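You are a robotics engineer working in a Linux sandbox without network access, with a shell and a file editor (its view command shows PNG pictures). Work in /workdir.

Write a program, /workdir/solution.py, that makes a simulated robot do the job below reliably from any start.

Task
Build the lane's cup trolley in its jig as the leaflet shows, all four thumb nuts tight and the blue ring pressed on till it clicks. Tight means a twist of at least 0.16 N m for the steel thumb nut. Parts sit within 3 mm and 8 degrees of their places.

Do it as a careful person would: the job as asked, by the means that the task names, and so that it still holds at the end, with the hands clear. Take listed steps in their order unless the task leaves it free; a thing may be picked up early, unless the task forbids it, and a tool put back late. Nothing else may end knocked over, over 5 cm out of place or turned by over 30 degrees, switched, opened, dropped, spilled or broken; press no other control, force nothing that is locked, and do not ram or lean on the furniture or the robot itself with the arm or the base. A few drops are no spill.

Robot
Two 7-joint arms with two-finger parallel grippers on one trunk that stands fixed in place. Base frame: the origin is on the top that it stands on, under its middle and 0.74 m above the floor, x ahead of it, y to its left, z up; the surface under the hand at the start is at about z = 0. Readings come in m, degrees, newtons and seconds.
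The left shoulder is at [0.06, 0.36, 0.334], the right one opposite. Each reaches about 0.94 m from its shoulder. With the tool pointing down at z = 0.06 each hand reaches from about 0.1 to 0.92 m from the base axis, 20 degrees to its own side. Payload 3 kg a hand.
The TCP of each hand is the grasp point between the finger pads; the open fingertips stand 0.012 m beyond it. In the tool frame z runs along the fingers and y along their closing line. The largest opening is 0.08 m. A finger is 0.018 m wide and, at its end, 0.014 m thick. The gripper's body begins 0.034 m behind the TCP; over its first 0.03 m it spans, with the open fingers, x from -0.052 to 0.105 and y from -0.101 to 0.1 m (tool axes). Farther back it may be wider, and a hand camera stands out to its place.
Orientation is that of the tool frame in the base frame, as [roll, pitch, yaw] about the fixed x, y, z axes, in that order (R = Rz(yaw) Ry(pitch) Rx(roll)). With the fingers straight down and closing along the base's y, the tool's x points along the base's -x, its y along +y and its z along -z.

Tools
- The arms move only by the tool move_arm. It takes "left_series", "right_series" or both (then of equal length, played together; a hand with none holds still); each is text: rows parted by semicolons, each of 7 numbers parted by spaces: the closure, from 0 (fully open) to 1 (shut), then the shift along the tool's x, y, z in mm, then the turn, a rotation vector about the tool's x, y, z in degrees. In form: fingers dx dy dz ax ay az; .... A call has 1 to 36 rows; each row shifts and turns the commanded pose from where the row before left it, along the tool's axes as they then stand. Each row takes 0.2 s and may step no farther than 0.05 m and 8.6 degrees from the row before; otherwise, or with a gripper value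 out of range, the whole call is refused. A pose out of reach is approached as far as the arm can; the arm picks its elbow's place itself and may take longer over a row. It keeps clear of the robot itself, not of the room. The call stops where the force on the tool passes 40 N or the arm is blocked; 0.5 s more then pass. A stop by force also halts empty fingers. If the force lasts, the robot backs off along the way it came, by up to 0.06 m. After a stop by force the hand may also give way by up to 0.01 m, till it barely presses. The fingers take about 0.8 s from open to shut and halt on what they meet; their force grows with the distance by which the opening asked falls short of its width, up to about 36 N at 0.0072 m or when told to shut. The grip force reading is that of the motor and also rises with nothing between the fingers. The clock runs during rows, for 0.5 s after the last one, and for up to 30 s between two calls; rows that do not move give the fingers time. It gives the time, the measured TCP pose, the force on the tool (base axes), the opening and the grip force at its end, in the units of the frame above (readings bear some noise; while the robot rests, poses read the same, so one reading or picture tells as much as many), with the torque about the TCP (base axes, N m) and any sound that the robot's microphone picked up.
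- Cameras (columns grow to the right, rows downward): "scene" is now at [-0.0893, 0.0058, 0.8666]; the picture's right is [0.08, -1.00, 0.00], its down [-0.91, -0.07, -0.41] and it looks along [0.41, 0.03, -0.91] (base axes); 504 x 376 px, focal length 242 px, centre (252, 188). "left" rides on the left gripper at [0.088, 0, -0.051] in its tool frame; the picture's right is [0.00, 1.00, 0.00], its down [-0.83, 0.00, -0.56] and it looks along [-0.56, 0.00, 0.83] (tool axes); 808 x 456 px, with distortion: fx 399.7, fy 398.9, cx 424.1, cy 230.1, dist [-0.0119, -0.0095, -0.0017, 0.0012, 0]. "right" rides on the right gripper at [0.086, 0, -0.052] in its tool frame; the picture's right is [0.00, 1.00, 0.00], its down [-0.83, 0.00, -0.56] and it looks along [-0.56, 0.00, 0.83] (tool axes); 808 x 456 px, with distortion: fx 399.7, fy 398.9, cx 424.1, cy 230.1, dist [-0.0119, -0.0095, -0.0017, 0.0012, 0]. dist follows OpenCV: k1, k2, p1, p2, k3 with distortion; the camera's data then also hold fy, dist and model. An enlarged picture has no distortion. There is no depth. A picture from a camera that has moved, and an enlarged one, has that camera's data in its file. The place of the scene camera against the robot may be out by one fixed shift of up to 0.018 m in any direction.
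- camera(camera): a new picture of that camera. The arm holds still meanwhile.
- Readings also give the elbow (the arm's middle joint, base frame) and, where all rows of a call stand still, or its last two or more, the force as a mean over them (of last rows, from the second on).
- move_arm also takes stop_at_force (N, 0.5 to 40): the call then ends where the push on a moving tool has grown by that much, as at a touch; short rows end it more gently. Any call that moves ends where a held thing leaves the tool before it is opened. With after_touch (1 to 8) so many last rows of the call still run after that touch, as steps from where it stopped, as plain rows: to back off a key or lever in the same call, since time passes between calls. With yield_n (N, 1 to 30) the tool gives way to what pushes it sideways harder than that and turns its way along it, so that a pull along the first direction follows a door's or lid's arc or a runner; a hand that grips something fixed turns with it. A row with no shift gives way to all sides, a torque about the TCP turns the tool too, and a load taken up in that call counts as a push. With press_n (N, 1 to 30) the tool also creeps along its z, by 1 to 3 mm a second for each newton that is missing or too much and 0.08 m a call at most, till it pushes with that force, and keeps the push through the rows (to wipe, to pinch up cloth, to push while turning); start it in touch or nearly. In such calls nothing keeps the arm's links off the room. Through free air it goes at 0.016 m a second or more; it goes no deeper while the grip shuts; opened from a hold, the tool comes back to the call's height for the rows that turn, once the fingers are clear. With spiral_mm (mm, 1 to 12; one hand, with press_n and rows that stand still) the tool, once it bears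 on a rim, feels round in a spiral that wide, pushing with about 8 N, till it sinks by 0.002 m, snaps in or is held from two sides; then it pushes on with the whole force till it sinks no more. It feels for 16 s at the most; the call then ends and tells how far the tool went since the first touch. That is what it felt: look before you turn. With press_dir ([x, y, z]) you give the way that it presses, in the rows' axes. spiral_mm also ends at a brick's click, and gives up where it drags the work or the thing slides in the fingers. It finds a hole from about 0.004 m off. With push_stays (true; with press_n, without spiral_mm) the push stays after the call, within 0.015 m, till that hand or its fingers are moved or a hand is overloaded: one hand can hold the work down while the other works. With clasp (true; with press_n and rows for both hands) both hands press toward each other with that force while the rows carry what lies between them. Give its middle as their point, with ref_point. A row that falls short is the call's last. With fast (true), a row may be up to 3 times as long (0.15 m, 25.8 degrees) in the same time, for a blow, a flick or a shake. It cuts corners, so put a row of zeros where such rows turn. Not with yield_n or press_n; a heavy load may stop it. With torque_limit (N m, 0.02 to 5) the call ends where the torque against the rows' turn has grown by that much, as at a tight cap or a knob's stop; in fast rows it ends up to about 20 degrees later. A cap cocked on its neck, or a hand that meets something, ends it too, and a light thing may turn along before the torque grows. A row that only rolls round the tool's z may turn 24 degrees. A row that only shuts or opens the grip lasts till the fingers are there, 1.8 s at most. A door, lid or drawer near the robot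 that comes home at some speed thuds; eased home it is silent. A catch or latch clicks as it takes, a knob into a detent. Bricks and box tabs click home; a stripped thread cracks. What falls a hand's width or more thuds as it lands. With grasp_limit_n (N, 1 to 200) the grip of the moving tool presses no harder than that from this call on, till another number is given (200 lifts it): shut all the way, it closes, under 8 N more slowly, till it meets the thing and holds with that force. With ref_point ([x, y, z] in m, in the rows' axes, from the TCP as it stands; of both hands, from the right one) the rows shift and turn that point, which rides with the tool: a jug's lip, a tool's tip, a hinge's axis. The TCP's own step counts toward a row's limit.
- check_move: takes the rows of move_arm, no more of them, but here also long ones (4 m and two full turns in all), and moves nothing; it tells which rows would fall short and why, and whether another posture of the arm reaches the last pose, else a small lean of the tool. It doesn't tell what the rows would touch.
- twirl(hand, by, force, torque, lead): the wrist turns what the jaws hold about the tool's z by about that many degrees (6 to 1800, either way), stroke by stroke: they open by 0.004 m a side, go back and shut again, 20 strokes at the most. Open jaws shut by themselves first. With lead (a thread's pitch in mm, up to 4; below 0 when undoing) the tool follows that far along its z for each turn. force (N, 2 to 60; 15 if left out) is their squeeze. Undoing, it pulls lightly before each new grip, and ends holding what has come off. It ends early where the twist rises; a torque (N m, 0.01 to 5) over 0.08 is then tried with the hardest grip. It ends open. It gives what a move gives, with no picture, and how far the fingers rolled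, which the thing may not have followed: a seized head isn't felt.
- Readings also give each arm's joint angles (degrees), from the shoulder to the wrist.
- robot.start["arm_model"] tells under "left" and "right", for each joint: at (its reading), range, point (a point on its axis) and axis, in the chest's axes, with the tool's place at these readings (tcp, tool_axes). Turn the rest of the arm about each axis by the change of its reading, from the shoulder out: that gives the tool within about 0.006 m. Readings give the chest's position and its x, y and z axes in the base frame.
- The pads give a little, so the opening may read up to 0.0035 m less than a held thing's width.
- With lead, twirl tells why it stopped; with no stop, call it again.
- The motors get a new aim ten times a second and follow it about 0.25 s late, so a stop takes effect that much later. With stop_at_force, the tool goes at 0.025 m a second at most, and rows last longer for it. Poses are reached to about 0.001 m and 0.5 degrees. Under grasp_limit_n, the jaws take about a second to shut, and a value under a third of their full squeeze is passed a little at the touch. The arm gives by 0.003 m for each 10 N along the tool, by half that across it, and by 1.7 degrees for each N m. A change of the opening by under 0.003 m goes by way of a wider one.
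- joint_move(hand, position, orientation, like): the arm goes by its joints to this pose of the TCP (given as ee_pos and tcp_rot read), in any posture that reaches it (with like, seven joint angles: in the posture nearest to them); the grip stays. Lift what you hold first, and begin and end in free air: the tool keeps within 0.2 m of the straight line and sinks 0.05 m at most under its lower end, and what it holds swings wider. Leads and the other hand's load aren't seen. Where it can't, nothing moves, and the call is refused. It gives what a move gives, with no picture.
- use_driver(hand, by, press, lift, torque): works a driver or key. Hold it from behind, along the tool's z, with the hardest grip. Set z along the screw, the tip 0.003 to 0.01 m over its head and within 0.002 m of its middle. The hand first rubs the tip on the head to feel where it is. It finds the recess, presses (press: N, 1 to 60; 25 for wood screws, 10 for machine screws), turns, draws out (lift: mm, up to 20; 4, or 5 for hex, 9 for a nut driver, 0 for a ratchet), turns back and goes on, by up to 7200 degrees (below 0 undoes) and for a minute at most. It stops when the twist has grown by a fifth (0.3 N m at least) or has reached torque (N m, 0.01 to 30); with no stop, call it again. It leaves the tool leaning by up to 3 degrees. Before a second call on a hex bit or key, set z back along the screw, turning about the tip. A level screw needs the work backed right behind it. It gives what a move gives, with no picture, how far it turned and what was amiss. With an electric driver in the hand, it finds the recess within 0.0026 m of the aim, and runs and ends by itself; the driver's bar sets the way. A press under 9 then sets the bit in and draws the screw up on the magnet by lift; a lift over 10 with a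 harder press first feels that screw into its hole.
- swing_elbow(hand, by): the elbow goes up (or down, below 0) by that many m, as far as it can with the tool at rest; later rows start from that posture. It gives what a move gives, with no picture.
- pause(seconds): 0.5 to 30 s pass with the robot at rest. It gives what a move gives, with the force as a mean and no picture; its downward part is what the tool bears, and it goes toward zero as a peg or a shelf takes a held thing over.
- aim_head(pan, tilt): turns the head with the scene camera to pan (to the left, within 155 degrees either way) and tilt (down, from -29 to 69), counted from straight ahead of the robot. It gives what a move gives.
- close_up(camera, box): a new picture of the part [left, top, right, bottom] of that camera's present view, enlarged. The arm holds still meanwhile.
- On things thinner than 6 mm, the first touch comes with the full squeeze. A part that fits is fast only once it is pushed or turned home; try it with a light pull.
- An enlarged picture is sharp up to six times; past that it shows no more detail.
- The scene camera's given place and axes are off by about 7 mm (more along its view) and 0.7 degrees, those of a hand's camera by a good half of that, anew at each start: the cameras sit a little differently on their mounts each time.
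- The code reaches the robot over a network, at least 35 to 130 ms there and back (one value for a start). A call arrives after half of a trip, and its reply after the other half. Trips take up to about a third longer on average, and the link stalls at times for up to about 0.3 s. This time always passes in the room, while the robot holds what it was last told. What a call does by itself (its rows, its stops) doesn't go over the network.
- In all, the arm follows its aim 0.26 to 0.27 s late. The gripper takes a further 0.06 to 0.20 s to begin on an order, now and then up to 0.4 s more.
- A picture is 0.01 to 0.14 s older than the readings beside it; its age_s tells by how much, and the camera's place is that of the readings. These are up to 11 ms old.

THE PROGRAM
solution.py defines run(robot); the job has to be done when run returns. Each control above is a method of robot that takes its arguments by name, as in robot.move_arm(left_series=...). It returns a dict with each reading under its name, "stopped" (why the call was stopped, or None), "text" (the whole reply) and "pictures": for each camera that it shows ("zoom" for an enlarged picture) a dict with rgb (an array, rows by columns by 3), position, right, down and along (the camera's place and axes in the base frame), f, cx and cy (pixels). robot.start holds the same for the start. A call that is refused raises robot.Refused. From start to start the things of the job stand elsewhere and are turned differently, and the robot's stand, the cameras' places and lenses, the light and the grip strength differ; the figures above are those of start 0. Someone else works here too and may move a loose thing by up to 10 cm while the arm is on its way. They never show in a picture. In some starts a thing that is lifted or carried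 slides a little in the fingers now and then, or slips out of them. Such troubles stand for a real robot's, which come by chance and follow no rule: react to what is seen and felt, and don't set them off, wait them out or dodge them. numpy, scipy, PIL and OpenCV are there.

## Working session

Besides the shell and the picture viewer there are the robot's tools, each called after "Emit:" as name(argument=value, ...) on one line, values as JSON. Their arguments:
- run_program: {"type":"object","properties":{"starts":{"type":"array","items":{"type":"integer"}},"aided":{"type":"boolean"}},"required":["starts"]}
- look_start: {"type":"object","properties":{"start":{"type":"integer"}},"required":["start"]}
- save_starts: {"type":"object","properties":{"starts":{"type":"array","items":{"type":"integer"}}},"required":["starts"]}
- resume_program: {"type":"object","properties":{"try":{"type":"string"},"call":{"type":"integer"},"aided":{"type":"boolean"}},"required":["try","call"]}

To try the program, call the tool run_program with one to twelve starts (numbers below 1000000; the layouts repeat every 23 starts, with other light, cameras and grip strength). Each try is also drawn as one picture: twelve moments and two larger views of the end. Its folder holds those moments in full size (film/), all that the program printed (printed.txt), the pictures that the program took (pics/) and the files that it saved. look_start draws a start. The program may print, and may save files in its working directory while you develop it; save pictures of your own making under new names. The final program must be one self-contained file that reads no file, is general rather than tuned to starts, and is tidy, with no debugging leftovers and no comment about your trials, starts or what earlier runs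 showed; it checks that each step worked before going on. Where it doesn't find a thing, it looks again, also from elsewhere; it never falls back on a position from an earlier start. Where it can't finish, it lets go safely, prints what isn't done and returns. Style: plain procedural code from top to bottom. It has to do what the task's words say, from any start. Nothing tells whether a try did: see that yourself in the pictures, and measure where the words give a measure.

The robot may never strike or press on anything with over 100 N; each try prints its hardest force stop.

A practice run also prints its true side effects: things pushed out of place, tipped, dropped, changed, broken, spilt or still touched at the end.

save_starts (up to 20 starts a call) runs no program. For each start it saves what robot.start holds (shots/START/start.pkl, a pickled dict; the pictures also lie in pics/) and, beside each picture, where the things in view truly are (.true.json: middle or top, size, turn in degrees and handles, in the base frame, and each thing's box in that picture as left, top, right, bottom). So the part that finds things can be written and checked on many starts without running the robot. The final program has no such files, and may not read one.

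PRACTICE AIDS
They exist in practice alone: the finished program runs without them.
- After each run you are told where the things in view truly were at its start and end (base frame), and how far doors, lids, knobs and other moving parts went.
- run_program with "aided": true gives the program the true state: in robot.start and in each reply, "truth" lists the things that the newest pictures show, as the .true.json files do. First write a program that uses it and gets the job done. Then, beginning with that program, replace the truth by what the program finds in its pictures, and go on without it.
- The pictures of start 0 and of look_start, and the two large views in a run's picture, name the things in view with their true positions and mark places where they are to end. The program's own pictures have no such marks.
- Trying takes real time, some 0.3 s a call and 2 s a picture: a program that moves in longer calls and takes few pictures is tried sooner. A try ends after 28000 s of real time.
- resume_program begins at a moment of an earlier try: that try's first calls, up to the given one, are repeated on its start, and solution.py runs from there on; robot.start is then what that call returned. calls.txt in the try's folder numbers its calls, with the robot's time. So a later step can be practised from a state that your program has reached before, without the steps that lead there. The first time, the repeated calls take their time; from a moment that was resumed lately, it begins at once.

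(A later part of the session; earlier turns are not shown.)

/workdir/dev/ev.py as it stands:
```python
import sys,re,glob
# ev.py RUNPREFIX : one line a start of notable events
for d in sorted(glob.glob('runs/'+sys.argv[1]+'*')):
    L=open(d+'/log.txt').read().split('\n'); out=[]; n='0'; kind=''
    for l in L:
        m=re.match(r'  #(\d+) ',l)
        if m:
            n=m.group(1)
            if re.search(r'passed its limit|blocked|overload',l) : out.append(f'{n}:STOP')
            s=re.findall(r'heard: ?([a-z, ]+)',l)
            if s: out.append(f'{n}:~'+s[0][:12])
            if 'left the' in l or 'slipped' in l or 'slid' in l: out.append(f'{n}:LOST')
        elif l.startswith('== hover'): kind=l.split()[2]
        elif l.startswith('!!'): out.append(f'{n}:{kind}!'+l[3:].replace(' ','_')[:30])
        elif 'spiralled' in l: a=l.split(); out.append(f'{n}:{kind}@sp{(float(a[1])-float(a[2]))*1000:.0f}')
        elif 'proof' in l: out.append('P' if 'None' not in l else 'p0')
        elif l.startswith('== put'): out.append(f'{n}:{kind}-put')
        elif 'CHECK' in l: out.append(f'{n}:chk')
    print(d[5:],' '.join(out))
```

Emit:
run_program(starts=[24,26,27,28,29,30,31,32,33,34,35,36], aided=true)

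```text
start 24: the program ran to its end; ended at 1213 s after 718 calls; force stops 0; side effects: none; picture: runs/031_start24/film.png
truly, at the start (base frame, m): guide wheel middle [0.413, 0.028, 0.007], turned 53.0 degrees; guide wheel middle [0.349, 0.102, 0.007], turned -78.0 degrees; guide wheel middle [0.2, 0.044, 0.007], turned -72.0 degrees; guide wheel middle [0.115, 0.021, 0.007], turned -73.0 degrees; belt clamp middle [0.162, 0.096, 0.008], turned -52.0 degrees; trolley deck middle [0.522, -0.267, 0.014], turned -54.0 degrees; steel thumb nut middle [0.654, -0.205, 0.007], turned -5.0 degrees; steel thumb nut middle [0.221, -0.052, 0.007], turned 114.0 degrees; steel thumb nut middle [0.47, -0.047, 0.007], turned 64.0 degrees; steel thumb nut middle [0.654, -0.336, 0.007], turned 1.0 degrees; cup ring middle [0.308, -0.274, 0.011], turned -87.0 degrees; leaflet middle [0.61, 0.045, 0.133], turned -46.0 degrees; trolley chassis middle [0.368, -0.127, 0.034], turned -45.0 degrees
truly, at the end (base frame, m): guide wheel middle [0.349, -0.069, 0.029], turned 69.0 degrees; guide wheel middle [0.429, -0.147, 0.029], turned -91.0 degrees; guide wheel middle [0.308, -0.109, 0.029], turned -86.0 degrees; guide wheel middle [0.388, -0.188, 0.029], turned -146.0 degrees; trolley deck middle [0.368, -0.128, 0.049], turned -45.0 degrees; steel thumb nut middle [0.349, -0.068, 0.054], turned 113.0 degrees; steel thumb nut middle [0.387, -0.188, 0.054], turned -71.0 degrees; steel thumb nut middle [0.308, -0.109, 0.054], turned -164.0 degrees; steel thumb nut middle [0.428, -0.147, 0.054], turned 4.0 degrees; cup ring middle [0.368, -0.128, 0.058], turned -57.0 degrees
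The trolley is built.

start 26: the program ran to its end; ended at 1700 s after 1119 calls; force stops 0; side effects: none; picture: runs/031_start26/film.png
truly, at the start (base frame, m): brass bush middle [0.426, 0.25, 0.013], turned 74.0 degrees; guide wheel middle [0.518, 0.25, 0.007], turned -95.0 degrees; brass bush middle [0.315, 0.24, 0.013], turned 12.0 degrees; guide wheel middle [0.417, 0.341, 0.007], turned -124.0 degrees; guide wheel middle [0.47, 0.01, 0.007], turned 135.0 degrees; brass bush middle [0.45, 0.307, 0.013], turned -82.0 degrees; guide wheel middle [0.492, 0.082, 0.007], turned -46.0 degrees; belt clamp middle [0.619, 0.393, 0.008], turned -45.0 degrees; sensor tag middle [0.647, 0.177, 0.01], turned -37.0 degrees; trolley deck middle [0.313, -0.049, 0.017], turned -81.0 degrees; steel thumb nut middle [0.31, 0.179, 0.007], turned -109.0 degrees; steel thumb nut middle [0.22, 0.133, 0.007], turned 20.0 degrees; steel thumb nut middle [0.2, 0.073, 0.007], turned -54.0 degrees; steel thumb nut middle [0.271, 0.263, 0.007], turned 80.0 degrees; cup ring middle [0.139, -0.007, 0.011], turned -136.0 degrees; leaflet middle [0.579, -0.083, 0.133], turned -135.0 degrees
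truly, at the end (base frame, m): brass bush middle [0.428, 0.146, 0.029], turned 60.0 degrees; guide wheel middle [0.428, 0.146, 0.029], turned -111.0 degrees; brass bush middle [0.348, 0.067, 0.029], turned -4.0 degrees; guide wheel middle [0.348, 0.067, 0.029], turned -169.0 degrees; guide wheel middle [0.307, 0.109, 0.029], turned 119.0 degrees; brass bush middle [0.308, 0.109, 0.029], turned -101.0 degrees; guide wheel middle [0.387, 0.188, 0.029], turned -41.0 degrees; belt clamp middle [0.375, 0.12, 0.024], turned -135.0 degrees; sensor tag middle [0.351, 0.144, 0.026], turned -23.0 degrees; trolley deck middle [0.367, 0.127, 0.049], turned -135.0 degrees; steel thumb nut middle [0.387, 0.187, 0.054], turned -44.0 degrees; steel thumb nut middle [0.348, 0.068, 0.054], turned 7.0 degrees; steel thumb nut middle [0.428, 0.146, 0.054], turned 179.0 degrees; steel thumb nut middle [0.361, 0.127, 0.064], turned -105.0 degrees; cup ring middle [0.139, -0.007, 0.011], turned -136.0 degrees
Stopped: the nut can't be picked up
Not done: nut, ring

start 27: the program ran to its end; ended at 2828 s after 1946 calls; force stops 0; side effects: none; picture: runs/031_start27/film.png
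truly, at the start (base frame, m): guide wheel middle [0.519, 0.255, 0.007], turned 96.0 degrees; brass bush middle [0.458, 0.073, 0.013], turned 61.0 degrees; guide wheel middle [0.275, 0.397, 0.007], turned -4.0 degrees; brass bush middle [0.491, 0.046, 0.013], turned -148.0 degrees; guide wheel middle [0.578, 0.463, 0.007], turned -37.0 degrees; brass bush middle [0.425, 0.018, 0.013], turned -45.0 degrees; guide wheel middle [0.523, 0.111, 0.007], turned 85.0 degrees; belt clamp middle [0.56, 0.204, 0.008], turned -85.0 degrees; sensor tag middle [0.658, 0.251, 0.01], turned -89.0 degrees; trolley deck middle [0.178, 0.23, 0.008], turned -79.0 degrees; steel thumb nut middle [0.493, 0.162, 0.007], turned 148.0 degrees; cup ring middle [0.15, 0.042, 0.011], turned 176.0 degrees; leaflet middle [0.572, -0.077, 0.133], turned -135.0 degrees; trolley chassis middle [0.368, 0.127, 0.034], turned -135.0 degrees
truly, at the end (base frame, m): guide wheel middle [0.348, 0.068, 0.029], turned 125.0 degrees; brass bush middle [0.428, 0.147, 0.029], turned 56.0 degrees; guide wheel middle [0.307, 0.108, 0.029], turned -34.0 degrees; brass bush middle [0.307, 0.109, 0.029], turned -170.0 degrees; guide wheel middle [0.387, 0.188, 0.029], turned -67.0 degrees; guide wheel middle [0.428, 0.147, 0.029], turned 147.0 degrees; belt clamp middle [0.375, 0.12, 0.024], turned -135.0 degrees; sensor tag middle [0.351, 0.145, 0.026], turned 152.0 degrees; trolley deck middle [0.368, 0.128, 0.049], turned -135.0 degrees; steel thumb nut middle [0.426, 0.169, 0.054], turned 115.0 degrees; steel thumb nut middle [0.387, 0.188, 0.054], turned 69.0 degrees; steel thumb nut middle [0.428, 0.147, 0.054], turned 14.0 degrees; steel thumb nut middle [0.349, 0.068, 0.054], turned 88.0 degrees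; cup ring middle [0.15, 0.042, 0.011], turned 176.0 degrees
Stopped: the nut can't be picked up
Not done: nut, ring

start 28: the program ran to its end; ended at 681 s after 480 calls; force stops 0; side effects: cart wheel0 on the floor; picture: runs/031_start28/film.png
truly, at the start (base frame, m): guide wheel middle [0.157, 0.216, 0.007], turned 171.0 degrees; guide wheel middle [0.267, 0.179, 0.007], turned -158.0 degrees; guide wheel middle [0.2, 0.034, 0.007], turned 91.0 degrees; brass bush middle [0.462, -0.263, 0.013], turned 75.0 degrees; guide wheel middle [0.3, -0.176, 0.007], turned -8.0 degrees; belt clamp middle [0.246, -0.217, 0.008], turned 135.0 degrees; trolley deck middle [0.584, -0.26, 0.018], turned 135.0 degrees; steel thumb nut middle [0.476, -0.047, 0.007], turned -80.0 degrees; steel thumb nut middle [0.515, -0.119, 0.007], turned -45.0 degrees; steel thumb nut middle [0.326, -0.268, 0.007], turned -176.0 degrees; steel thumb nut middle [0.515, -0.292, 0.007], turned 94.0 degrees; cup ring middle [0.451, -0.437, 0.011], turned -79.0 degrees; leaflet middle [0.606, 0.038, 0.133], turned -43.0 degrees; trolley chassis middle [0.368, -0.127, 0.034], turned -45.0 degrees
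truly, at the end (base frame, m): brass bush middle [0.307, -0.108, 0.029], turned -160.0 degrees; brass bush middle [0.348, -0.066, 0.029], turned -55.0 degrees; guide wheel middle [0.306, -0.108, 0.029], turned 172.0 degrees; brass bush middle [0.428, -0.146, 0.029], turned 164.0 degrees; guide wheel middle [0.348, -0.066, 0.029], turned 31.0 degrees; brass bush middle [0.386, -0.188, 0.029], turned 99.0 degrees; guide wheel middle [0.429, -0.146, 0.029], turned 165.0 degrees; belt clamp middle [0.374, -0.119, 0.024], turned 135.0 degrees; sensor tag middle [0.35, -0.144, 0.026], turned -173.0 degrees; trolley deck middle [0.584, -0.26, 0.018], turned 135.0 degrees; steel thumb nut middle [0.476, -0.047, 0.007], turned -80.0 degrees; steel thumb nut middle [0.515, -0.119, 0.007], turned -45.0 degrees; steel thumb nut middle [0.326, -0.268, 0.007], turned -176.0 degrees; steel thumb nut middle [0.515, -0.292, 0.007], turned 94.0 degrees; cup ring middle [0.451, -0.437, 0.011], turned -79.0 degrees
Stopped: no wheel is to be seen
Not done: wheel, deck, nut, nut, nut, nut, ring

start 29: the program ran to its end; ended at 2672 s after 1670 calls; force stops 1, the hardest at 44 N; side effects: none; picture: runs/031_start29/film.png
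truly, at the start (base frame, m): guide wheel middle [0.477, 0.031, 0.007], turned -138.0 degrees; brass bush middle [0.632, 0.47, 0.013], turned 137.0 degrees; guide wheel middle [0.406, 0.334, 0.007], turned 120.0 degrees; brass bush middle [0.586, 0.266, 0.013], turned 97.0 degrees; guide wheel middle [0.43, 0.067, 0.007], turned -103.0 degrees; guide wheel middle [0.687, 0.21, 0.007], turned -10.0 degrees; belt clamp middle [0.516, 0.077, 0.008], turned 21.0 degrees; trolley deck middle [0.317, -0.091, 0.018], turned 57.0 degrees; cup ring middle [0.175, 0.016, 0.011], turned 131.0 degrees; leaflet middle [0.565, -0.086, 0.133], turned -134.0 degrees; trolley chassis middle [0.368, 0.127, 0.034], turned -135.0 degrees
truly, at the end (base frame, m): guide wheel middle [0.386, 0.187, 0.029], turned -126.0 degrees; brass bush middle [0.308, 0.108, 0.029], turned 92.0 degrees; guide wheel middle [0.428, 0.147, 0.029], turned 37.0 degrees; brass bush middle [0.349, 0.067, 0.029], turned 92.0 degrees; guide wheel middle [0.348, 0.067, 0.029], turned -117.0 degrees; guide wheel middle [0.307, 0.107, 0.029], turned -10.0 degrees; trolley deck middle [0.367, 0.126, 0.049], turned 45.0 degrees; steel thumb nut middle [0.386, 0.187, 0.054], turned 108.0 degrees; steel thumb nut middle [0.353, 0.161, 0.054], turned 172.0 degrees; steel thumb nut middle [0.428, 0.146, 0.054], turned 163.0 degrees; steel thumb nut middle [0.349, 0.067, 0.054], turned 4.0 degrees; cup ring middle [0.173, 0.013, 0.011], turned 133.0 degrees
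Stopped: the nut can't be picked up
Not done: nut, ring

start 30: the program ran to its end; ended at 602 s after 394 calls; force stops 0; side effects: none; picture: runs/031_start30/film.png
truly, at the start (base frame, m): guide wheel middle [0.504, 0.149, 0.007], turned -120.0 degrees; guide wheel middle [0.345, 0.304, 0.007], turned -165.0 degrees; guide wheel middle [0.561, 0.209, 0.007], turned -180.0 degrees; brass bush middle [0.486, 0.368, 0.013], turned -49.0 degrees; guide wheel middle [0.629, 0.296, 0.007], turned -13.0 degrees; belt clamp middle [0.439, 0.284, 0.008], turned -102.0 degrees; trolley deck middle [0.251, -0.028, 0.016], turned -156.0 degrees; cup ring middle [0.108, -0.079, 0.011], turned -135.0 degrees; leaflet middle [0.572, -0.077, 0.133], turned -135.0 degrees; trolley chassis middle [0.368, 0.127, 0.034], turned -135.0 degrees
truly, at the end (base frame, m): brass bush middle [0.428, 0.146, 0.029], turned -156.0 degrees; guide wheel middle [0.504, 0.149, 0.007], turned -120.0 degrees; brass bush middle [0.387, 0.188, 0.029], turned -69.0 degrees; guide wheel middle [0.345, 0.304, 0.007], turned -165.0 degrees; brass bush middle [0.349, 0.068, 0.029], turned -171.0 degrees; guide wheel middle [0.561, 0.209, 0.007], turned -180.0 degrees; brass bush middle [0.429, 0.288, 0.007], turned 114.0 degrees; guide wheel middle [0.629, 0.296, 0.007], turned -13.0 degrees; belt clamp middle [0.374, 0.12, 0.024], turned -135.0 degrees; sensor tag middle [0.351, 0.145, 0.026], turned -159.0 degrees; trolley deck middle [0.251, -0.028, 0.016], turned -156.0 degrees; steel thumb nut middle [0.428, 0.001, 0.007], turned 69.0 degrees; steel thumb nut middle [0.375, -0.058, 0.007], turned 45.0 degrees; steel thumb nut middle [0.451, 0.052, 0.007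], turned -114.0 degrees; steel thumb nut middle [0.28, 0.202, 0.007], turned 42.0 degrees; cup ring middle [0.108, -0.079, 0.011], turned -135.0 degrees
Stopped: the bush won't go in
Not done: bush, wheel, wheel, wheel, wheel, deck, nut, nut, nut, nut, ring

start 31: the program ran to its end; ended at 1997 s after 1277 calls; force stops 0; side effects: none; picture: runs/031_start31/film.png
truly, at the start (base frame, m): guide wheel middle [0.45, 0.264, 0.007], turned 48.0 degrees; guide wheel middle [0.569, 0.286, 0.007], turned -138.0 degrees; brass bush middle [0.5, 0.25, 0.013], turned 130.0 degrees; guide wheel middle [0.5, 0.085, 0.007], turned 83.0 degrees; brass bush middle [0.53, 0.213, 0.013], turned -160.0 degrees; guide wheel middle [0.329, 0.275, 0.007], turned 13.0 degrees; belt clamp middle [0.585, 0.399, 0.008], turned 47.0 degrees; sensor tag middle [0.647, 0.203, 0.01], turned -40.0 degrees; trolley deck middle [0.185, -0.072, 0.014], turned -15.0 degrees; steel thumb nut middle [0.445, 0.002, 0.007], turned -64.0 degrees; cup ring middle [0.186, 0.123, 0.011], turned 71.0 degrees; leaflet middle [0.598, -0.038, 0.133], turned -136.0 degrees; trolley chassis middle [0.368, 0.127, 0.034], turned -135.0 degrees
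truly, at the end (base frame, m): guide wheel middle [0.348, 0.067, 0.029], turned 78.0 degrees; guide wheel middle [0.307, 0.108, 0.029], turned -167.0 degrees; brass bush middle [0.348, 0.067, 0.029], turned 99.0 degrees; guide wheel middle [0.427, 0.147, 0.029], turned 83.0 degrees; brass bush middle [0.427, 0.147, 0.029], turned -160.0 degrees; guide wheel middle [0.387, 0.188, 0.029], turned 13.0 degrees; belt clamp middle [0.374, 0.12, 0.024], turned 45.0 degrees; sensor tag middle [0.35, 0.145, 0.026], turned -25.0 degrees; trolley deck middle [0.367, 0.127, 0.049], turned 45.0 degrees; steel thumb nut middle [0.385, 0.157, 0.058], turned 167.0 degrees; steel thumb nut middle [0.348, 0.067, 0.054], turned -10.0 degrees; steel thumb nut middle [0.428, 0.146, 0.054], turned 16.0 degrees; steel thumb nut middle [0.333, 0.112, 0.056], turned -14.0 degrees; cup ring middle [0.186, 0.123, 0.011], turned 71.0 degrees
Stopped: the nut can't be picked up
Not done: nut, nut, ring

start 32: the program ran to its end; ended at 560 s after 391 calls; force stops 1, the hardest at 40 N; side effects: none; picture: runs/031_start32/film.png
truly, at the start (base frame, m): brass bush middle [0.602, 0.252, 0.013], turned -25.0 degrees; guide wheel middle [0.522, 0.08, 0.007], turned -29.0 degrees; guide wheel middle [0.567, 0.203, 0.007], turned -62.0 degrees; brass bush middle [0.465, 0.252, 0.013], turned -88.0 degrees; guide wheel middle [0.664, 0.403, 0.007], turned -158.0 degrees; brass bush middle [0.554, 0.336, 0.013], turned -62.0 degrees; guide wheel middle [0.552, 0.405, 0.007], turned -2.0 degrees; belt clamp middle [0.319, 0.387, 0.008], turned -118.0 degrees; trolley deck middle [0.256, -0.074, 0.018], turned -134.0 degrees; steel thumb nut middle [0.493, 0.037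, 0.007], turned -30.0 degrees; steel thumb nut middle [0.182, 0.001, 0.007], turned -19.0 degrees; steel thumb nut middle [0.148, -0.054, 0.007], turned 152.0 degrees; cup ring middle [0.161, 0.152, 0.011], turned -48.0 degrees; leaflet middle [0.58, -0.073, 0.133], turned -137.0 degrees; trolley chassis middle [0.368, 0.127, 0.034], turned -135.0 degrees
truly, at the end (base frame, m): brass bush middle [0.602, 0.252, 0.013], turned -25.0 degrees; guide wheel middle [0.522, 0.08, 0.007], turned -29.0 degrees; brass bush middle [0.328, 0.256, 0.013], turned -99.0 degrees; guide wheel middle [0.567, 0.203, 0.007], turned -62.0 degrees; brass bush middle [0.465, 0.252, 0.013], turned -88.0 degrees; guide wheel middle [0.664, 0.403, 0.007], turned -158.0 degrees; brass bush middle [0.554, 0.336, 0.013], turned -62.0 degrees; guide wheel middle [0.552, 0.405, 0.007], turned -2.0 degrees; belt clamp middle [0.382, 0.1, 0.024], turned -136.0 degrees; sensor tag middle [0.414, 0.27, 0.01], turned -165.0 degrees; trolley deck middle [0.256, -0.074, 0.018], turned -134.0 degrees; steel thumb nut middle [0.493, 0.037, 0.007], turned -30.0 degrees; steel thumb nut middle [0.407, 0.016, 0.007], turned -138.0 degrees; steel thumb nut middle [0.182, 0.001, 0.007], turned -19.0 degrees; steel thumb nut middle [0.148, -0.054, 0.007], turned 152.0 degrees; cup ring middle [0.161, 0.152, 0.011], turned -48.0 degrees
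Stopped: the clamp can't be picked up
Not done: clamp, tag, bush, bush, bush, bush, wheel, wheel, wheel, wheel, deck, nut, nut, nut, nut, ring

start 33: the program ran to its end; ended at 979 s after 575 calls; force stops 2, the hardest at 40 N; side effects: none; picture: runs/031_start33/film.png
truly, at the start (base frame, m): brass bush middle [0.386, 0.357, 0.013], turned 92.0 degrees; guide wheel middle [0.318, 0.342, 0.007], turned 63.0 degrees; brass bush middle [0.481, 0.375, 0.013], turned 94.0 degrees; guide wheel middle [0.601, 0.344, 0.007], turned -10.0 degrees; brass bush middle [0.528, 0.139, 0.013], turned 139.0 degrees; guide wheel middle [0.353, 0.271, 0.007], turned 179.0 degrees; brass bush middle [0.451, 0.041, 0.013], turned -33.0 degrees; guide wheel middle [0.523, 0.223, 0.007], turned 176.0 degrees; belt clamp middle [0.483, 0.318, 0.008], turned -48.0 degrees; sensor tag middle [0.495, 0.113, 0.01], turned 15.0 degrees; trolley deck middle [0.23, -0.107, 0.016], turned 45.0 degrees; steel thumb nut middle [0.303, 0.237, 0.007], turned -68.0 degrees; steel thumb nut middle [0.211, 0.027, 0.007], turned 169.0 degrees; steel thumb nut middle [0.041, 0.102, 0.007], turned -136.0 degrees; steel thumb nut middle [0.255, 0.296, 0.007], turned -64.0 degrees; cup ring middle [0.183, 0.182, 0.011], turned 26.0 degrees
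truly, at the end (base frame, m): brass bush middle [0.388, 0.188, 0.029], turned 77.0 degrees; guide wheel middle [0.388, 0.187, 0.029], turned 48.0 degrees; brass bush middle [0.35, 0.067, 0.029], turned 33.0 degrees; guide wheel middle [0.309, 0.109, 0.029], turned -114.0 degrees; brass bush middle [0.428, 0.147, 0.029], turned 123.0 degrees; guide wheel middle [0.35, 0.066, 0.029], turned 179.0 degrees; brass bush middle [0.309, 0.108, 0.029], turned -22.0 degrees; guide wheel middle [0.429, 0.146, 0.029], turned 160.0 degrees; belt clamp middle [0.375, 0.121, 0.024], turned -135.0 degrees; sensor tag middle [0.351, 0.144, 0.026], turned -30.0 degrees; trolley deck middle [0.369, 0.127, 0.05], turned 45.0 degrees; steel thumb nut middle [0.238, 0.032, 0.007], turned -175.0 degrees; steel thumb nut middle [0.428, 0.146, 0.06], turned -116.0 degrees; steel thumb nut middle [0.041, 0.102, 0.007], turned -136.0 degrees; steel thumb nut middle [0.255, 0.296, 0.007], turned -64.0 degrees; cup ring middle [0.183, 0.182, 0.011], turned 26.0 degrees
Stopped: the nut won't go in
Not done: nut, nut, nut, nut, ring

start 34: the program ran to its end; ended at 282 s after 215 calls; force stops 0; side effects: none; picture: runs/031_start34/film.png
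truly, at the start (base frame, m): guide wheel middle [0.396, 0.015, 0.007], turned 114.0 degrees; brass bush middle [0.484, 0.104, 0.013], turned -97.0 degrees; guide wheel middle [0.383, 0.467, 0.007], turned 162.0 degrees; brass bush middle [0.477, 0.276, 0.013], turned -76.0 degrees; guide wheel middle [0.651, 0.238, 0.007], turned -92.0 degrees; brass bush middle [0.501, 0.216, 0.013], turned 152.0 degrees; guide wheel middle [0.238, 0.242, 0.007], turned 112.0 degrees; belt clamp middle [0.59, 0.181, 0.008], turned 118.0 degrees; trolley deck middle [0.27, -0.007, 0.016], turned -49.0 degrees; cup ring middle [0.143, -0.054, 0.011], turned -166.0 degrees; leaflet middle [0.565, -0.088, 0.133], turned -135.0 degrees
truly, at the end (base frame, m): brass bush middle [0.462, 0.042, 0.013], turned 36.0 degrees; guide wheel middle [0.396, 0.015, 0.007], turned 114.0 degrees; brass bush middle [0.484, 0.104, 0.013], turned -97.0 degrees; guide wheel middle [0.383, 0.467, 0.007], turned 162.0 degrees; brass bush middle [0.477, 0.276, 0.013], turned -76.0 degrees; guide wheel middle [0.651, 0.238, 0.007], turned -92.0 degrees; brass bush middle [0.501, 0.216, 0.013], turned 152.0 degrees; guide wheel middle [0.238, 0.242, 0.007], turned 112.0 degrees; belt clamp middle [0.374, 0.12, 0.024], turned 46.0 degrees; sensor tag middle [0.206, 0.572, 0.007], turned -79.0 degrees; trolley deck middle [0.27, -0.007, 0.016], turned -49.0 degrees; steel thumb nut middle [0.37, -0.099, 0.007], turned 105.0 degrees; steel thumb nut middle [0.152, 0.118, 0.007], turned -128.0 degrees; steel thumb nut middle [0.4, -0.052, 0.007], turned -53.0 degrees; steel thumb nut middle [0.245, 0.152, 0.007], turned -26.0 degrees; cup ring middle [0.143, -0.054, 0.011], turned -166.0 degrees
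Stopped: no tag is to be seen
Not done: tag, bush, bush, bush, bush, wheel, wheel, wheel, wheel, deck, nut, nut, nut, nut, ring

start 35: the program ran to its end; ended at 867 s after 569 calls; force stops 0; side effects: none; picture: runs/031_start35/film.png
truly, at the start (base frame, m): brass bush middle [0.552, 0.448, 0.013], turned 12.0 degrees; guide wheel middle [0.46, 0.053, 0.007], turned 15.0 degrees; guide wheel middle [0.629, 0.214, 0.007], turned -4.0 degrees; guide wheel middle [0.516, 0.185, 0.007], turned -27.0 degrees; brass bush middle [0.563, 0.326, 0.013], turned -12.0 degrees; guide wheel middle [0.677, 0.252, 0.007], turned 46.0 degrees; belt clamp middle [0.533, 0.256, 0.008], turned 129.0 degrees; sensor tag middle [0.602, 0.352, 0.01], turned -48.0 degrees; trolley deck middle [0.279, -0.112, 0.018], turned -126.0 degrees; steel thumb nut middle [0.176, 0.056, 0.007], turned 34.0 degrees; steel thumb nut middle [0.515, 0.09, 0.007], turned -83.0 degrees; steel thumb nut middle [0.288, 0.155, 0.007], turned -76.0 degrees; cup ring middle [0.225, 0.014, 0.011], turned -124.0 degrees; leaflet middle [0.569, -0.071, 0.133], turned -133.0 degrees; trolley chassis middle [0.368, 0.127, 0.034], turned -135.0 degrees
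truly, at the end (base frame, m): brass bush middle [0.427, 0.146, 0.029], turned -30.0 degrees; guide wheel middle [0.46, 0.053, 0.007], turned 15.0 degrees; brass bush middle [0.349, 0.067, 0.029], turned 149.0 degrees; guide wheel middle [0.629, 0.214, 0.007], turned -4.0 degrees; brass bush middle [0.386, 0.188, 0.029], turned 36.0 degrees; guide wheel middle [0.516, 0.185, 0.007], turned -27.0 degrees; brass bush middle [0.562, 0.254, 0.013], turned 20.0 degrees; guide wheel middle [0.677, 0.252, 0.007], turned 46.0 degrees; belt clamp middle [0.375, 0.12, 0.024], turned 45.0 degrees; sensor tag middle [0.35, 0.145, 0.026], turned -168.0 degrees; trolley deck middle [0.279, -0.112, 0.018], turned -126.0 degrees; steel thumb nut middle [0.088, 0.008, 0.007], turned -69.0 degrees; steel thumb nut middle [0.176, 0.056, 0.007], turned 34.0 degrees; steel thumb nut middle [0.515, 0.09, 0.007], turned -83.0 degrees; steel thumb nut middle [0.288, 0.155, 0.007], turned -76.0 degrees; cup ring middle [0.225, 0.014, 0.011], turned -124.0 degrees
Stopped: the bush can't be picked up
Not done: bush, wheel, wheel, wheel, wheel, deck, nut, nut, nut, nut, ring

start 36: the program ran to its end; ended at 1212 s after 694 calls; force stops 1, the hardest at 40 N; side effects: none; picture: runs/031_start36/film.png
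truly, at the start (base frame, m): guide wheel middle [0.36, 0.282, 0.007], turned 141.0 degrees; brass bush middle [0.503, 0.21, 0.013], turned -45.0 degrees; guide wheel middle [0.395, 0.333, 0.007], turned -40.0 degrees; brass bush middle [0.49, 0.272, 0.013], turned 164.0 degrees; guide wheel middle [0.695, 0.16, 0.007], turned -169.0 degrees; brass bush middle [0.666, 0.291, 0.013], turned 153.0 degrees; guide wheel middle [0.58, 0.355, 0.007], turned 53.0 degrees; belt clamp middle [0.585, 0.281, 0.008], turned -44.0 degrees; trolley deck middle [0.487, 0.053, 0.008], turned 50.0 degrees; steel thumb nut middle [0.187, 0.236, 0.007], turned 18.0 degrees; steel thumb nut middle [0.205, 0.179, 0.007], turned 62.0 degrees; steel thumb nut middle [0.262, 0.159, 0.007], turned -152.0 degrees; steel thumb nut middle [0.333, -0.198, 0.007], turned -109.0 degrees; cup ring middle [0.199, 0.054, 0.011], turned 136.0 degrees; leaflet middle [0.568, -0.091, 0.133], turned -135.0 degrees; trolley chassis middle [0.368, 0.127, 0.034], turned -135.0 degrees
truly, at the end (base frame, m): guide wheel middle [0.386, 0.187, 0.029], turned 112.0 degrees; brass bush middle [0.349, 0.067, 0.029], turned -60.0 degrees; guide wheel middle [0.349, 0.067, 0.029], turned -55.0 degrees; brass bush middle [0.387, 0.188, 0.029], turned 159.0 degrees; guide wheel middle [0.307, 0.108, 0.029], turned -168.0 degrees; brass bush middle [0.308, 0.108, 0.029], turned 101.0 degrees; guide wheel middle [0.428, 0.147, 0.029], turned 52.0 degrees; belt clamp middle [0.375, 0.12, 0.024], turned -135.0 degrees; trolley deck middle [0.367, 0.127, 0.05], turned 45.0 degrees; steel thumb nut middle [0.509, 0.288, 0.007], turned 127.0 degrees; steel thumb nut middle [0.428, 0.147, 0.054], turned -109.0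 degrees; steel thumb nut middle [0.349, 0.067, 0.06], turned 86.0 degrees; steel thumb nut middle [0.333, -0.198, 0.007], turned -109.0 degrees; cup ring middle [0.199, 0.054, 0.011], turned 136.0 degrees
Stopped: the nut won't go in
Not done: nut, nut, nut, ring
```

```bash
cd /workdir; python3 dev/ev.py 031 | sed -E 's/[0-9]+:[a-z]+!miss_[a-z]+_None/-/g; s/[0-9]+:[a-z]+!miss_[a-z]+_(left|right)//g; s/[0-9]+:[a-z]+!dropped//g; s/[0-9]+:LOST//g; s/!grip_failed_/!gf/g; s/!forced_[a-z]+/!F/g; s/stopped_in_row_[0-9(_a-z]*/stop/g; s/ +/ /g' | cut -c1-700
```

```text
031_start24 91:bush-put 111:bush!F 171:bush-put 196:bush-put 217:bush!gfNone 273:bush@sp-1 - 327:bush!F 480:deck@sp0 499:nut@sp0 P P 584:nut!gfstop 603:nut@sp0 P 647:nut@sp0 P 694:~snap
031_start26 85:bush!F 171:bush-put 223:bush-put 321:wheel!F 423:nut@sp-0 P P P 547:nut-put 564:nut!F - - - - - - - - - - - -
031_start27 71:tag!F 72:~thud 102:tag-put 125:tag-put 245:wheel!F P P 486:nut!gfNone 500:nut!F - P - - - - - - - - - - - -
031_start28 79:tag-put 176:bush!F 177:~thud 234:wheel!F 344:wheel!F 347:~thud, thud
031_start29 48:clamp!F 80:clamp-put 147:bush!F 205:bush!F 206:~thud 264:bush-put 286:bush-put 311:bush-put 339:bush-put 574:nut!F - 612:~thud - 654:nut-put 681:nut@sp-0 P 725:nut-put 747:nut-put P p0 P - - - - 1087:STOP 1087:nut!gfNone - - - - - - -
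031_start30 69:tag!F 184:bush!F 185:~thud 219:bush-put 243:bush-put 264:bush!gfNone 283:bush-put 306:bush-put 329:bush-put 351:bush-put 374:bush-put
031_start31 280:nut-put 297:nut!F - - 343:nut-put P 427:nut-put 451:nut!F - - 500:nut@sp1 P - - - - - - - - - - - -
031_start32 49:clamp!gfNone - 71:clamp!F 72:~thud 99:STOP 99:clamp!gfstop 115:clamp!gfstop 131:clamp!gfstop 238:clamp!gfstop 254:clamp!gfstop 270:clamp!gfstop 286:clamp!gfstop 302:clamp!gfstop 318:clamp!gfstop 334:clamp!gfstop 350:clamp!gfstop 366:clamp!gfstop 
031_start33 73:tag@sp0 104:bush!gfNone - 178:wheel!F 333:nut!F - 375:nut-put 404:nut@sp14 404:nut!not_in 406:nut-put 433:nut@sp13 433:nut!not_in 435:nut-put 463:nut@sp14 463:nut!not_in 465:nut-put 490:STOP 494:nut@sp14 494:nut!not_in 496:nut-put 523:nut@sp14 523:nut!not_in 525:nut-put 550:STOP 553:nut@sp14 553:nut!not_in 555:nut-put
031_start34 44:clamp!gfNone - 81:tag!F 
031_start35 50:clamp!F 82:clamp-put 194:bush!gfNone 211:bush!gfNone 237:bush@sp-1 284:bush!gfNone 385:bush!gfNone 402:bush!gfNone 419:bush!gfNone 436:bush!gfNone 453:bush!gfNone 470:bush!gfNone 487:bush!gfNone 504:bush!gfNone 521:bush!gfNone 538:bush!gfNone 555:bush!gfNone 
031_start36 65:tag!gfNone - 83:tag!F 110:STOP 110:tag!gfNone 329:deck@sp0 343:nut!F 378:nut-put P 454:nut-put 478:nut!F - 520:nut-put 549:nut@sp14 549:nut!not_in 551:nut-put 579:nut@sp13 579:nut!not_in 581:nut-put 610:nut@sp14 610:nut!not_in 612:nut-put 641:nut@sp13 641:nut!not_in 643:nut-put 671:nut@sp13 671:nut!not_in 673:nut-put
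```

```bash
cd /workdir; ls; wc -l src/*; cat build.sh; cat src/10_head.py
```

```text
__pycache__
build.sh
dev
log.txt
pics
runs
shots
solution.py
src
start0
   93 src/10_head.py
  224 src/20_kin.py
  182 src/30_move.py
  241 src/40_see.py
  302 src/45_parts.py
  152 src/50_look.py
  201 src/55_take.py
  163 src/60_work.py
   19 src/70_run.py
 1577 total
#!/bin/sh
# build.sh dev [LAST] | drop [LAST] | final
cd /workdir
if [ "$1" = final ]; then cat src/[1-7]*.py | grep -v '# dev$' | sed 's/STEPS\[:LAST\]/STEPS/' > solution.py
else cat src/[1-6]*.py dev/spy.py $([ "$1" = drop ] && echo dev/hook.py) src/7*.py | sed "s/^LAST=99/LAST=${2:-99}/" > solution.py; fi
python3 -m py_compile solution.py; wc -l solution.py
"""Builds the cup trolley in its jig, in the order of the leaflet.

Lengths are in metres and angles in degrees. The jig's frame has x along the
chassis and y from the tag's socket toward the leaflet. A hand's yaw is the
compass direction in which its camera looks when the fingers point down.
"""
import cv2
import numpy as np
from scipy import ndimage
from scipy.optimize import least_squares
from scipy.spatial.transform import Rotation

# The arms.
SIDE = {"right": 1, "left": -1}
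OTHER = {"right": "left", "left": "right"}
UPPER_ARM, FOREARM, KNEE, WRIST, FLANGE = 0.316, 0.384, 0.0825, 0.088, 0.207
PARK = np.array([38.0, -58.0, 0.0, 116.0, 0.0, 122.0, 0.0])
OPENING, FINGERTIP = 0.08, 0.012
HOVER = 0.125

# How far the hand can lean at the bench, toward its camera (below 0) and away from it.
LEANS = (0, 12, -12, 24, -21, -30, 45, 52)

# Balls that cover a right arm: link, x, y, z, radius.
BALLS = np.array([
    [0, 0, 0, -0.285, 0.104], [0, 0, 0, -0.225, 0.104], [0, 0, 0, -0.12, 0.066],
    [0, 0, 0.07, 0, 0.062], [0, 0, -0.07, 0, 0.062], [0, 0, 0, 0, 0.062],
    [1, 0, 0, 0.11, 0.068], [1, 0, 0, 0.19, 0.06], [1, 0.01, 0, 0.27, 0.062],
    [1, KNEE, 0.055, UPPER_ARM, 0.058], [1, KNEE, -0.055, UPPER_ARM, 0.058],
    [2, 0, 0, -0.32, 0.066], [2, 0, 0, -0.24, 0.06], [2, 0, 0.04, -0.18, 0.052],
    [2, 0, 0.085, -0.09, 0.036], [2, 0, 0.08, 0, 0.05], [2, 0, 0.01, 0, 0.052],
    [3, 0, 0, -0.035, 0.05], [3, 0, 0, 0.03, 0.05], [3, 0, 0, 0.09, 0.048],
    [4, 0, 0.072, -0.067, 0.034], [4, 0, 0.036, -0.067, 0.034], [4, 0, 0, -0.067, 0.034],
    [4, 0, -0.036, -0.067, 0.034], [4, 0, -0.072, -0.067, 0.034],
    [4, 0.014, 0.089, -0.046, 0.016], [4, 0.014, -0.089, -0.046, 0.016],
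    [4, -0.014, 0.089, -0.046, 0.016], [4, -0.014, -0.089, -0.046, 0.016],
    [4, -0.034, 0, -0.066, 0.019], [4, 0.045, 0, -0.08, 0.024], [4, 0.082, 0, -0.06, 0.024],
    [4, 0, 0, -0.002, 0.014]])
MAST = np.array([[0, 0, 0.015, 0.052], [0, 0, 0.055, 0.04]]
                + [[x, y, 0.095, 0.014] for x in np.linspace(-0.07, 0.063, 8) for y in (-0.011, 0.011)]
                + [[-0.16 * s, 0, 0.09 + 0.74 * s, 0.024] for s in np.linspace(0, 1, 25)]
                + [[-0.13, 0, 0.86, 0.08]])

# The leaflet's stand and the wall behind it, from the foot of the leaflet.
LEAFLET_HEIGHT, LEAFLET_LEAN, LEAFLET_LENGTH, WALL_BEHIND = 0.265, 27.0, 0.42, 0.22

# The parts: width where they are gripped, radius and height, and the TCP's height over their foot.
PARTS = {
    "clamp": dict(width=0.016, radius=0.0095, height=0.016, grip=0.02),
    "tag": dict(width=0.014, radius=0.007, height=0.02, grip=0.02),
    "bush": dict(width=0.012, radius=0.0095, height=0.026, grip=0.022),
    "wheel": dict(width=0.032, radius=0.016, height=0.014, grip=0.015),
    "deck": dict(width=0.052, radius=0.026, height=0.015, grip=0.0185),
    "nut": dict(width=0.022, radius=0.0115, height=0.014, grip=0.0145),
    "ring": dict(width=0.06, radius=0.031, height=0.022, grip=0.019),
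}
EITHER_WAY_UP = ("clamp", "tag", "wheel")

# The round parts: their cylinders from the foot up (radius, from, to), the bore's radius at the foot and
# at the top, and the tilts at which they can come to rest.
SHAPES = {
    "tag": ([(0.007, 0, 0.02)], (0, 0), (0, 90)),
    "bush": ([(0.0095, 0, 0.005), (0.006, 0.005, 0.026)], (0.0035, 0.0035), (0, 99.5)),
    "wheel": ([(0.016, 0, 0.014)], (0.0105, 0.0105), (0, 90)),
    "nut": ([(0.007, 0, 0.004), (0.011, 0.004, 0.014)], (0.004, 0.0033), (0, 47, 90, 180)),
    "ring": ([(0.0305, 0, 0.022)], (0.025, 0.028), (0, 90)),
}

# The bench's colour, and each coloured part's range of hues and least saturation.
BENCH = np.array([0.45, 0.62, 0.61])
COLOURS = {"tag": (-15, 10, 0.33), "wheel": (11, 32, 0.33), "bush": (33, 95, 0.22), "clamp": (105, 150, 0.33),
           "ring": (211, 245, 0.3)}
CLAMP_LENGTH, DECK_DISC, DECK_HOLE, SOCKET = 0.052, 0.021, 0.0036, 0.0105
PLATE, CHASSIS = np.array([0.0994, 0.0595]), np.array([0.0746, 0.0396])
PLATE_TOP, CHASSIS_TOP, DECK_TOP, STUD_TOP, DECK_THICKNESS = 0.008, 0.016, 0.047, 0.059, 0.005
STUDS = [(-0.0563, 0.0294), (0.0563, 0.0294), (-0.0563, -0.0294), (0.0563, -0.0294)]

# The leaflet's steps: part, its place in the jig, and its foot's height at the first touch and when let down.
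STEPS = ([("clamp", (0, 0.01), 0.028, 0.016), ("tag", (0, -0.025), 0.022, 0.016)]
         + [("bush", stud, STUD_TOP, 0.016) for stud in STUDS]
         + [("wheel", stud, 0.042, 0.022) for stud in STUDS]
         + [("deck", (0, 0), STUD_TOP, 0.0425)]
         + [("nut", stud, STUD_TOP, 0.0528) for stud in STUDS]
         + [("ring", (0, 0), 0.057, DECK_TOP)])

# The nuts: the yaw, from the way that the arm points, at which a stroke begins; its length; the torque to reach.
WOUND_BACK, STROKE, NUT_PITCH, PROOF_TORQUE = {"left": 85, "right": 177}, 264, 0.001, 0.2


class Dropped(Exception):
    """A part is no longer in the fingers or in its place; the argument is the hand that had it."""
```

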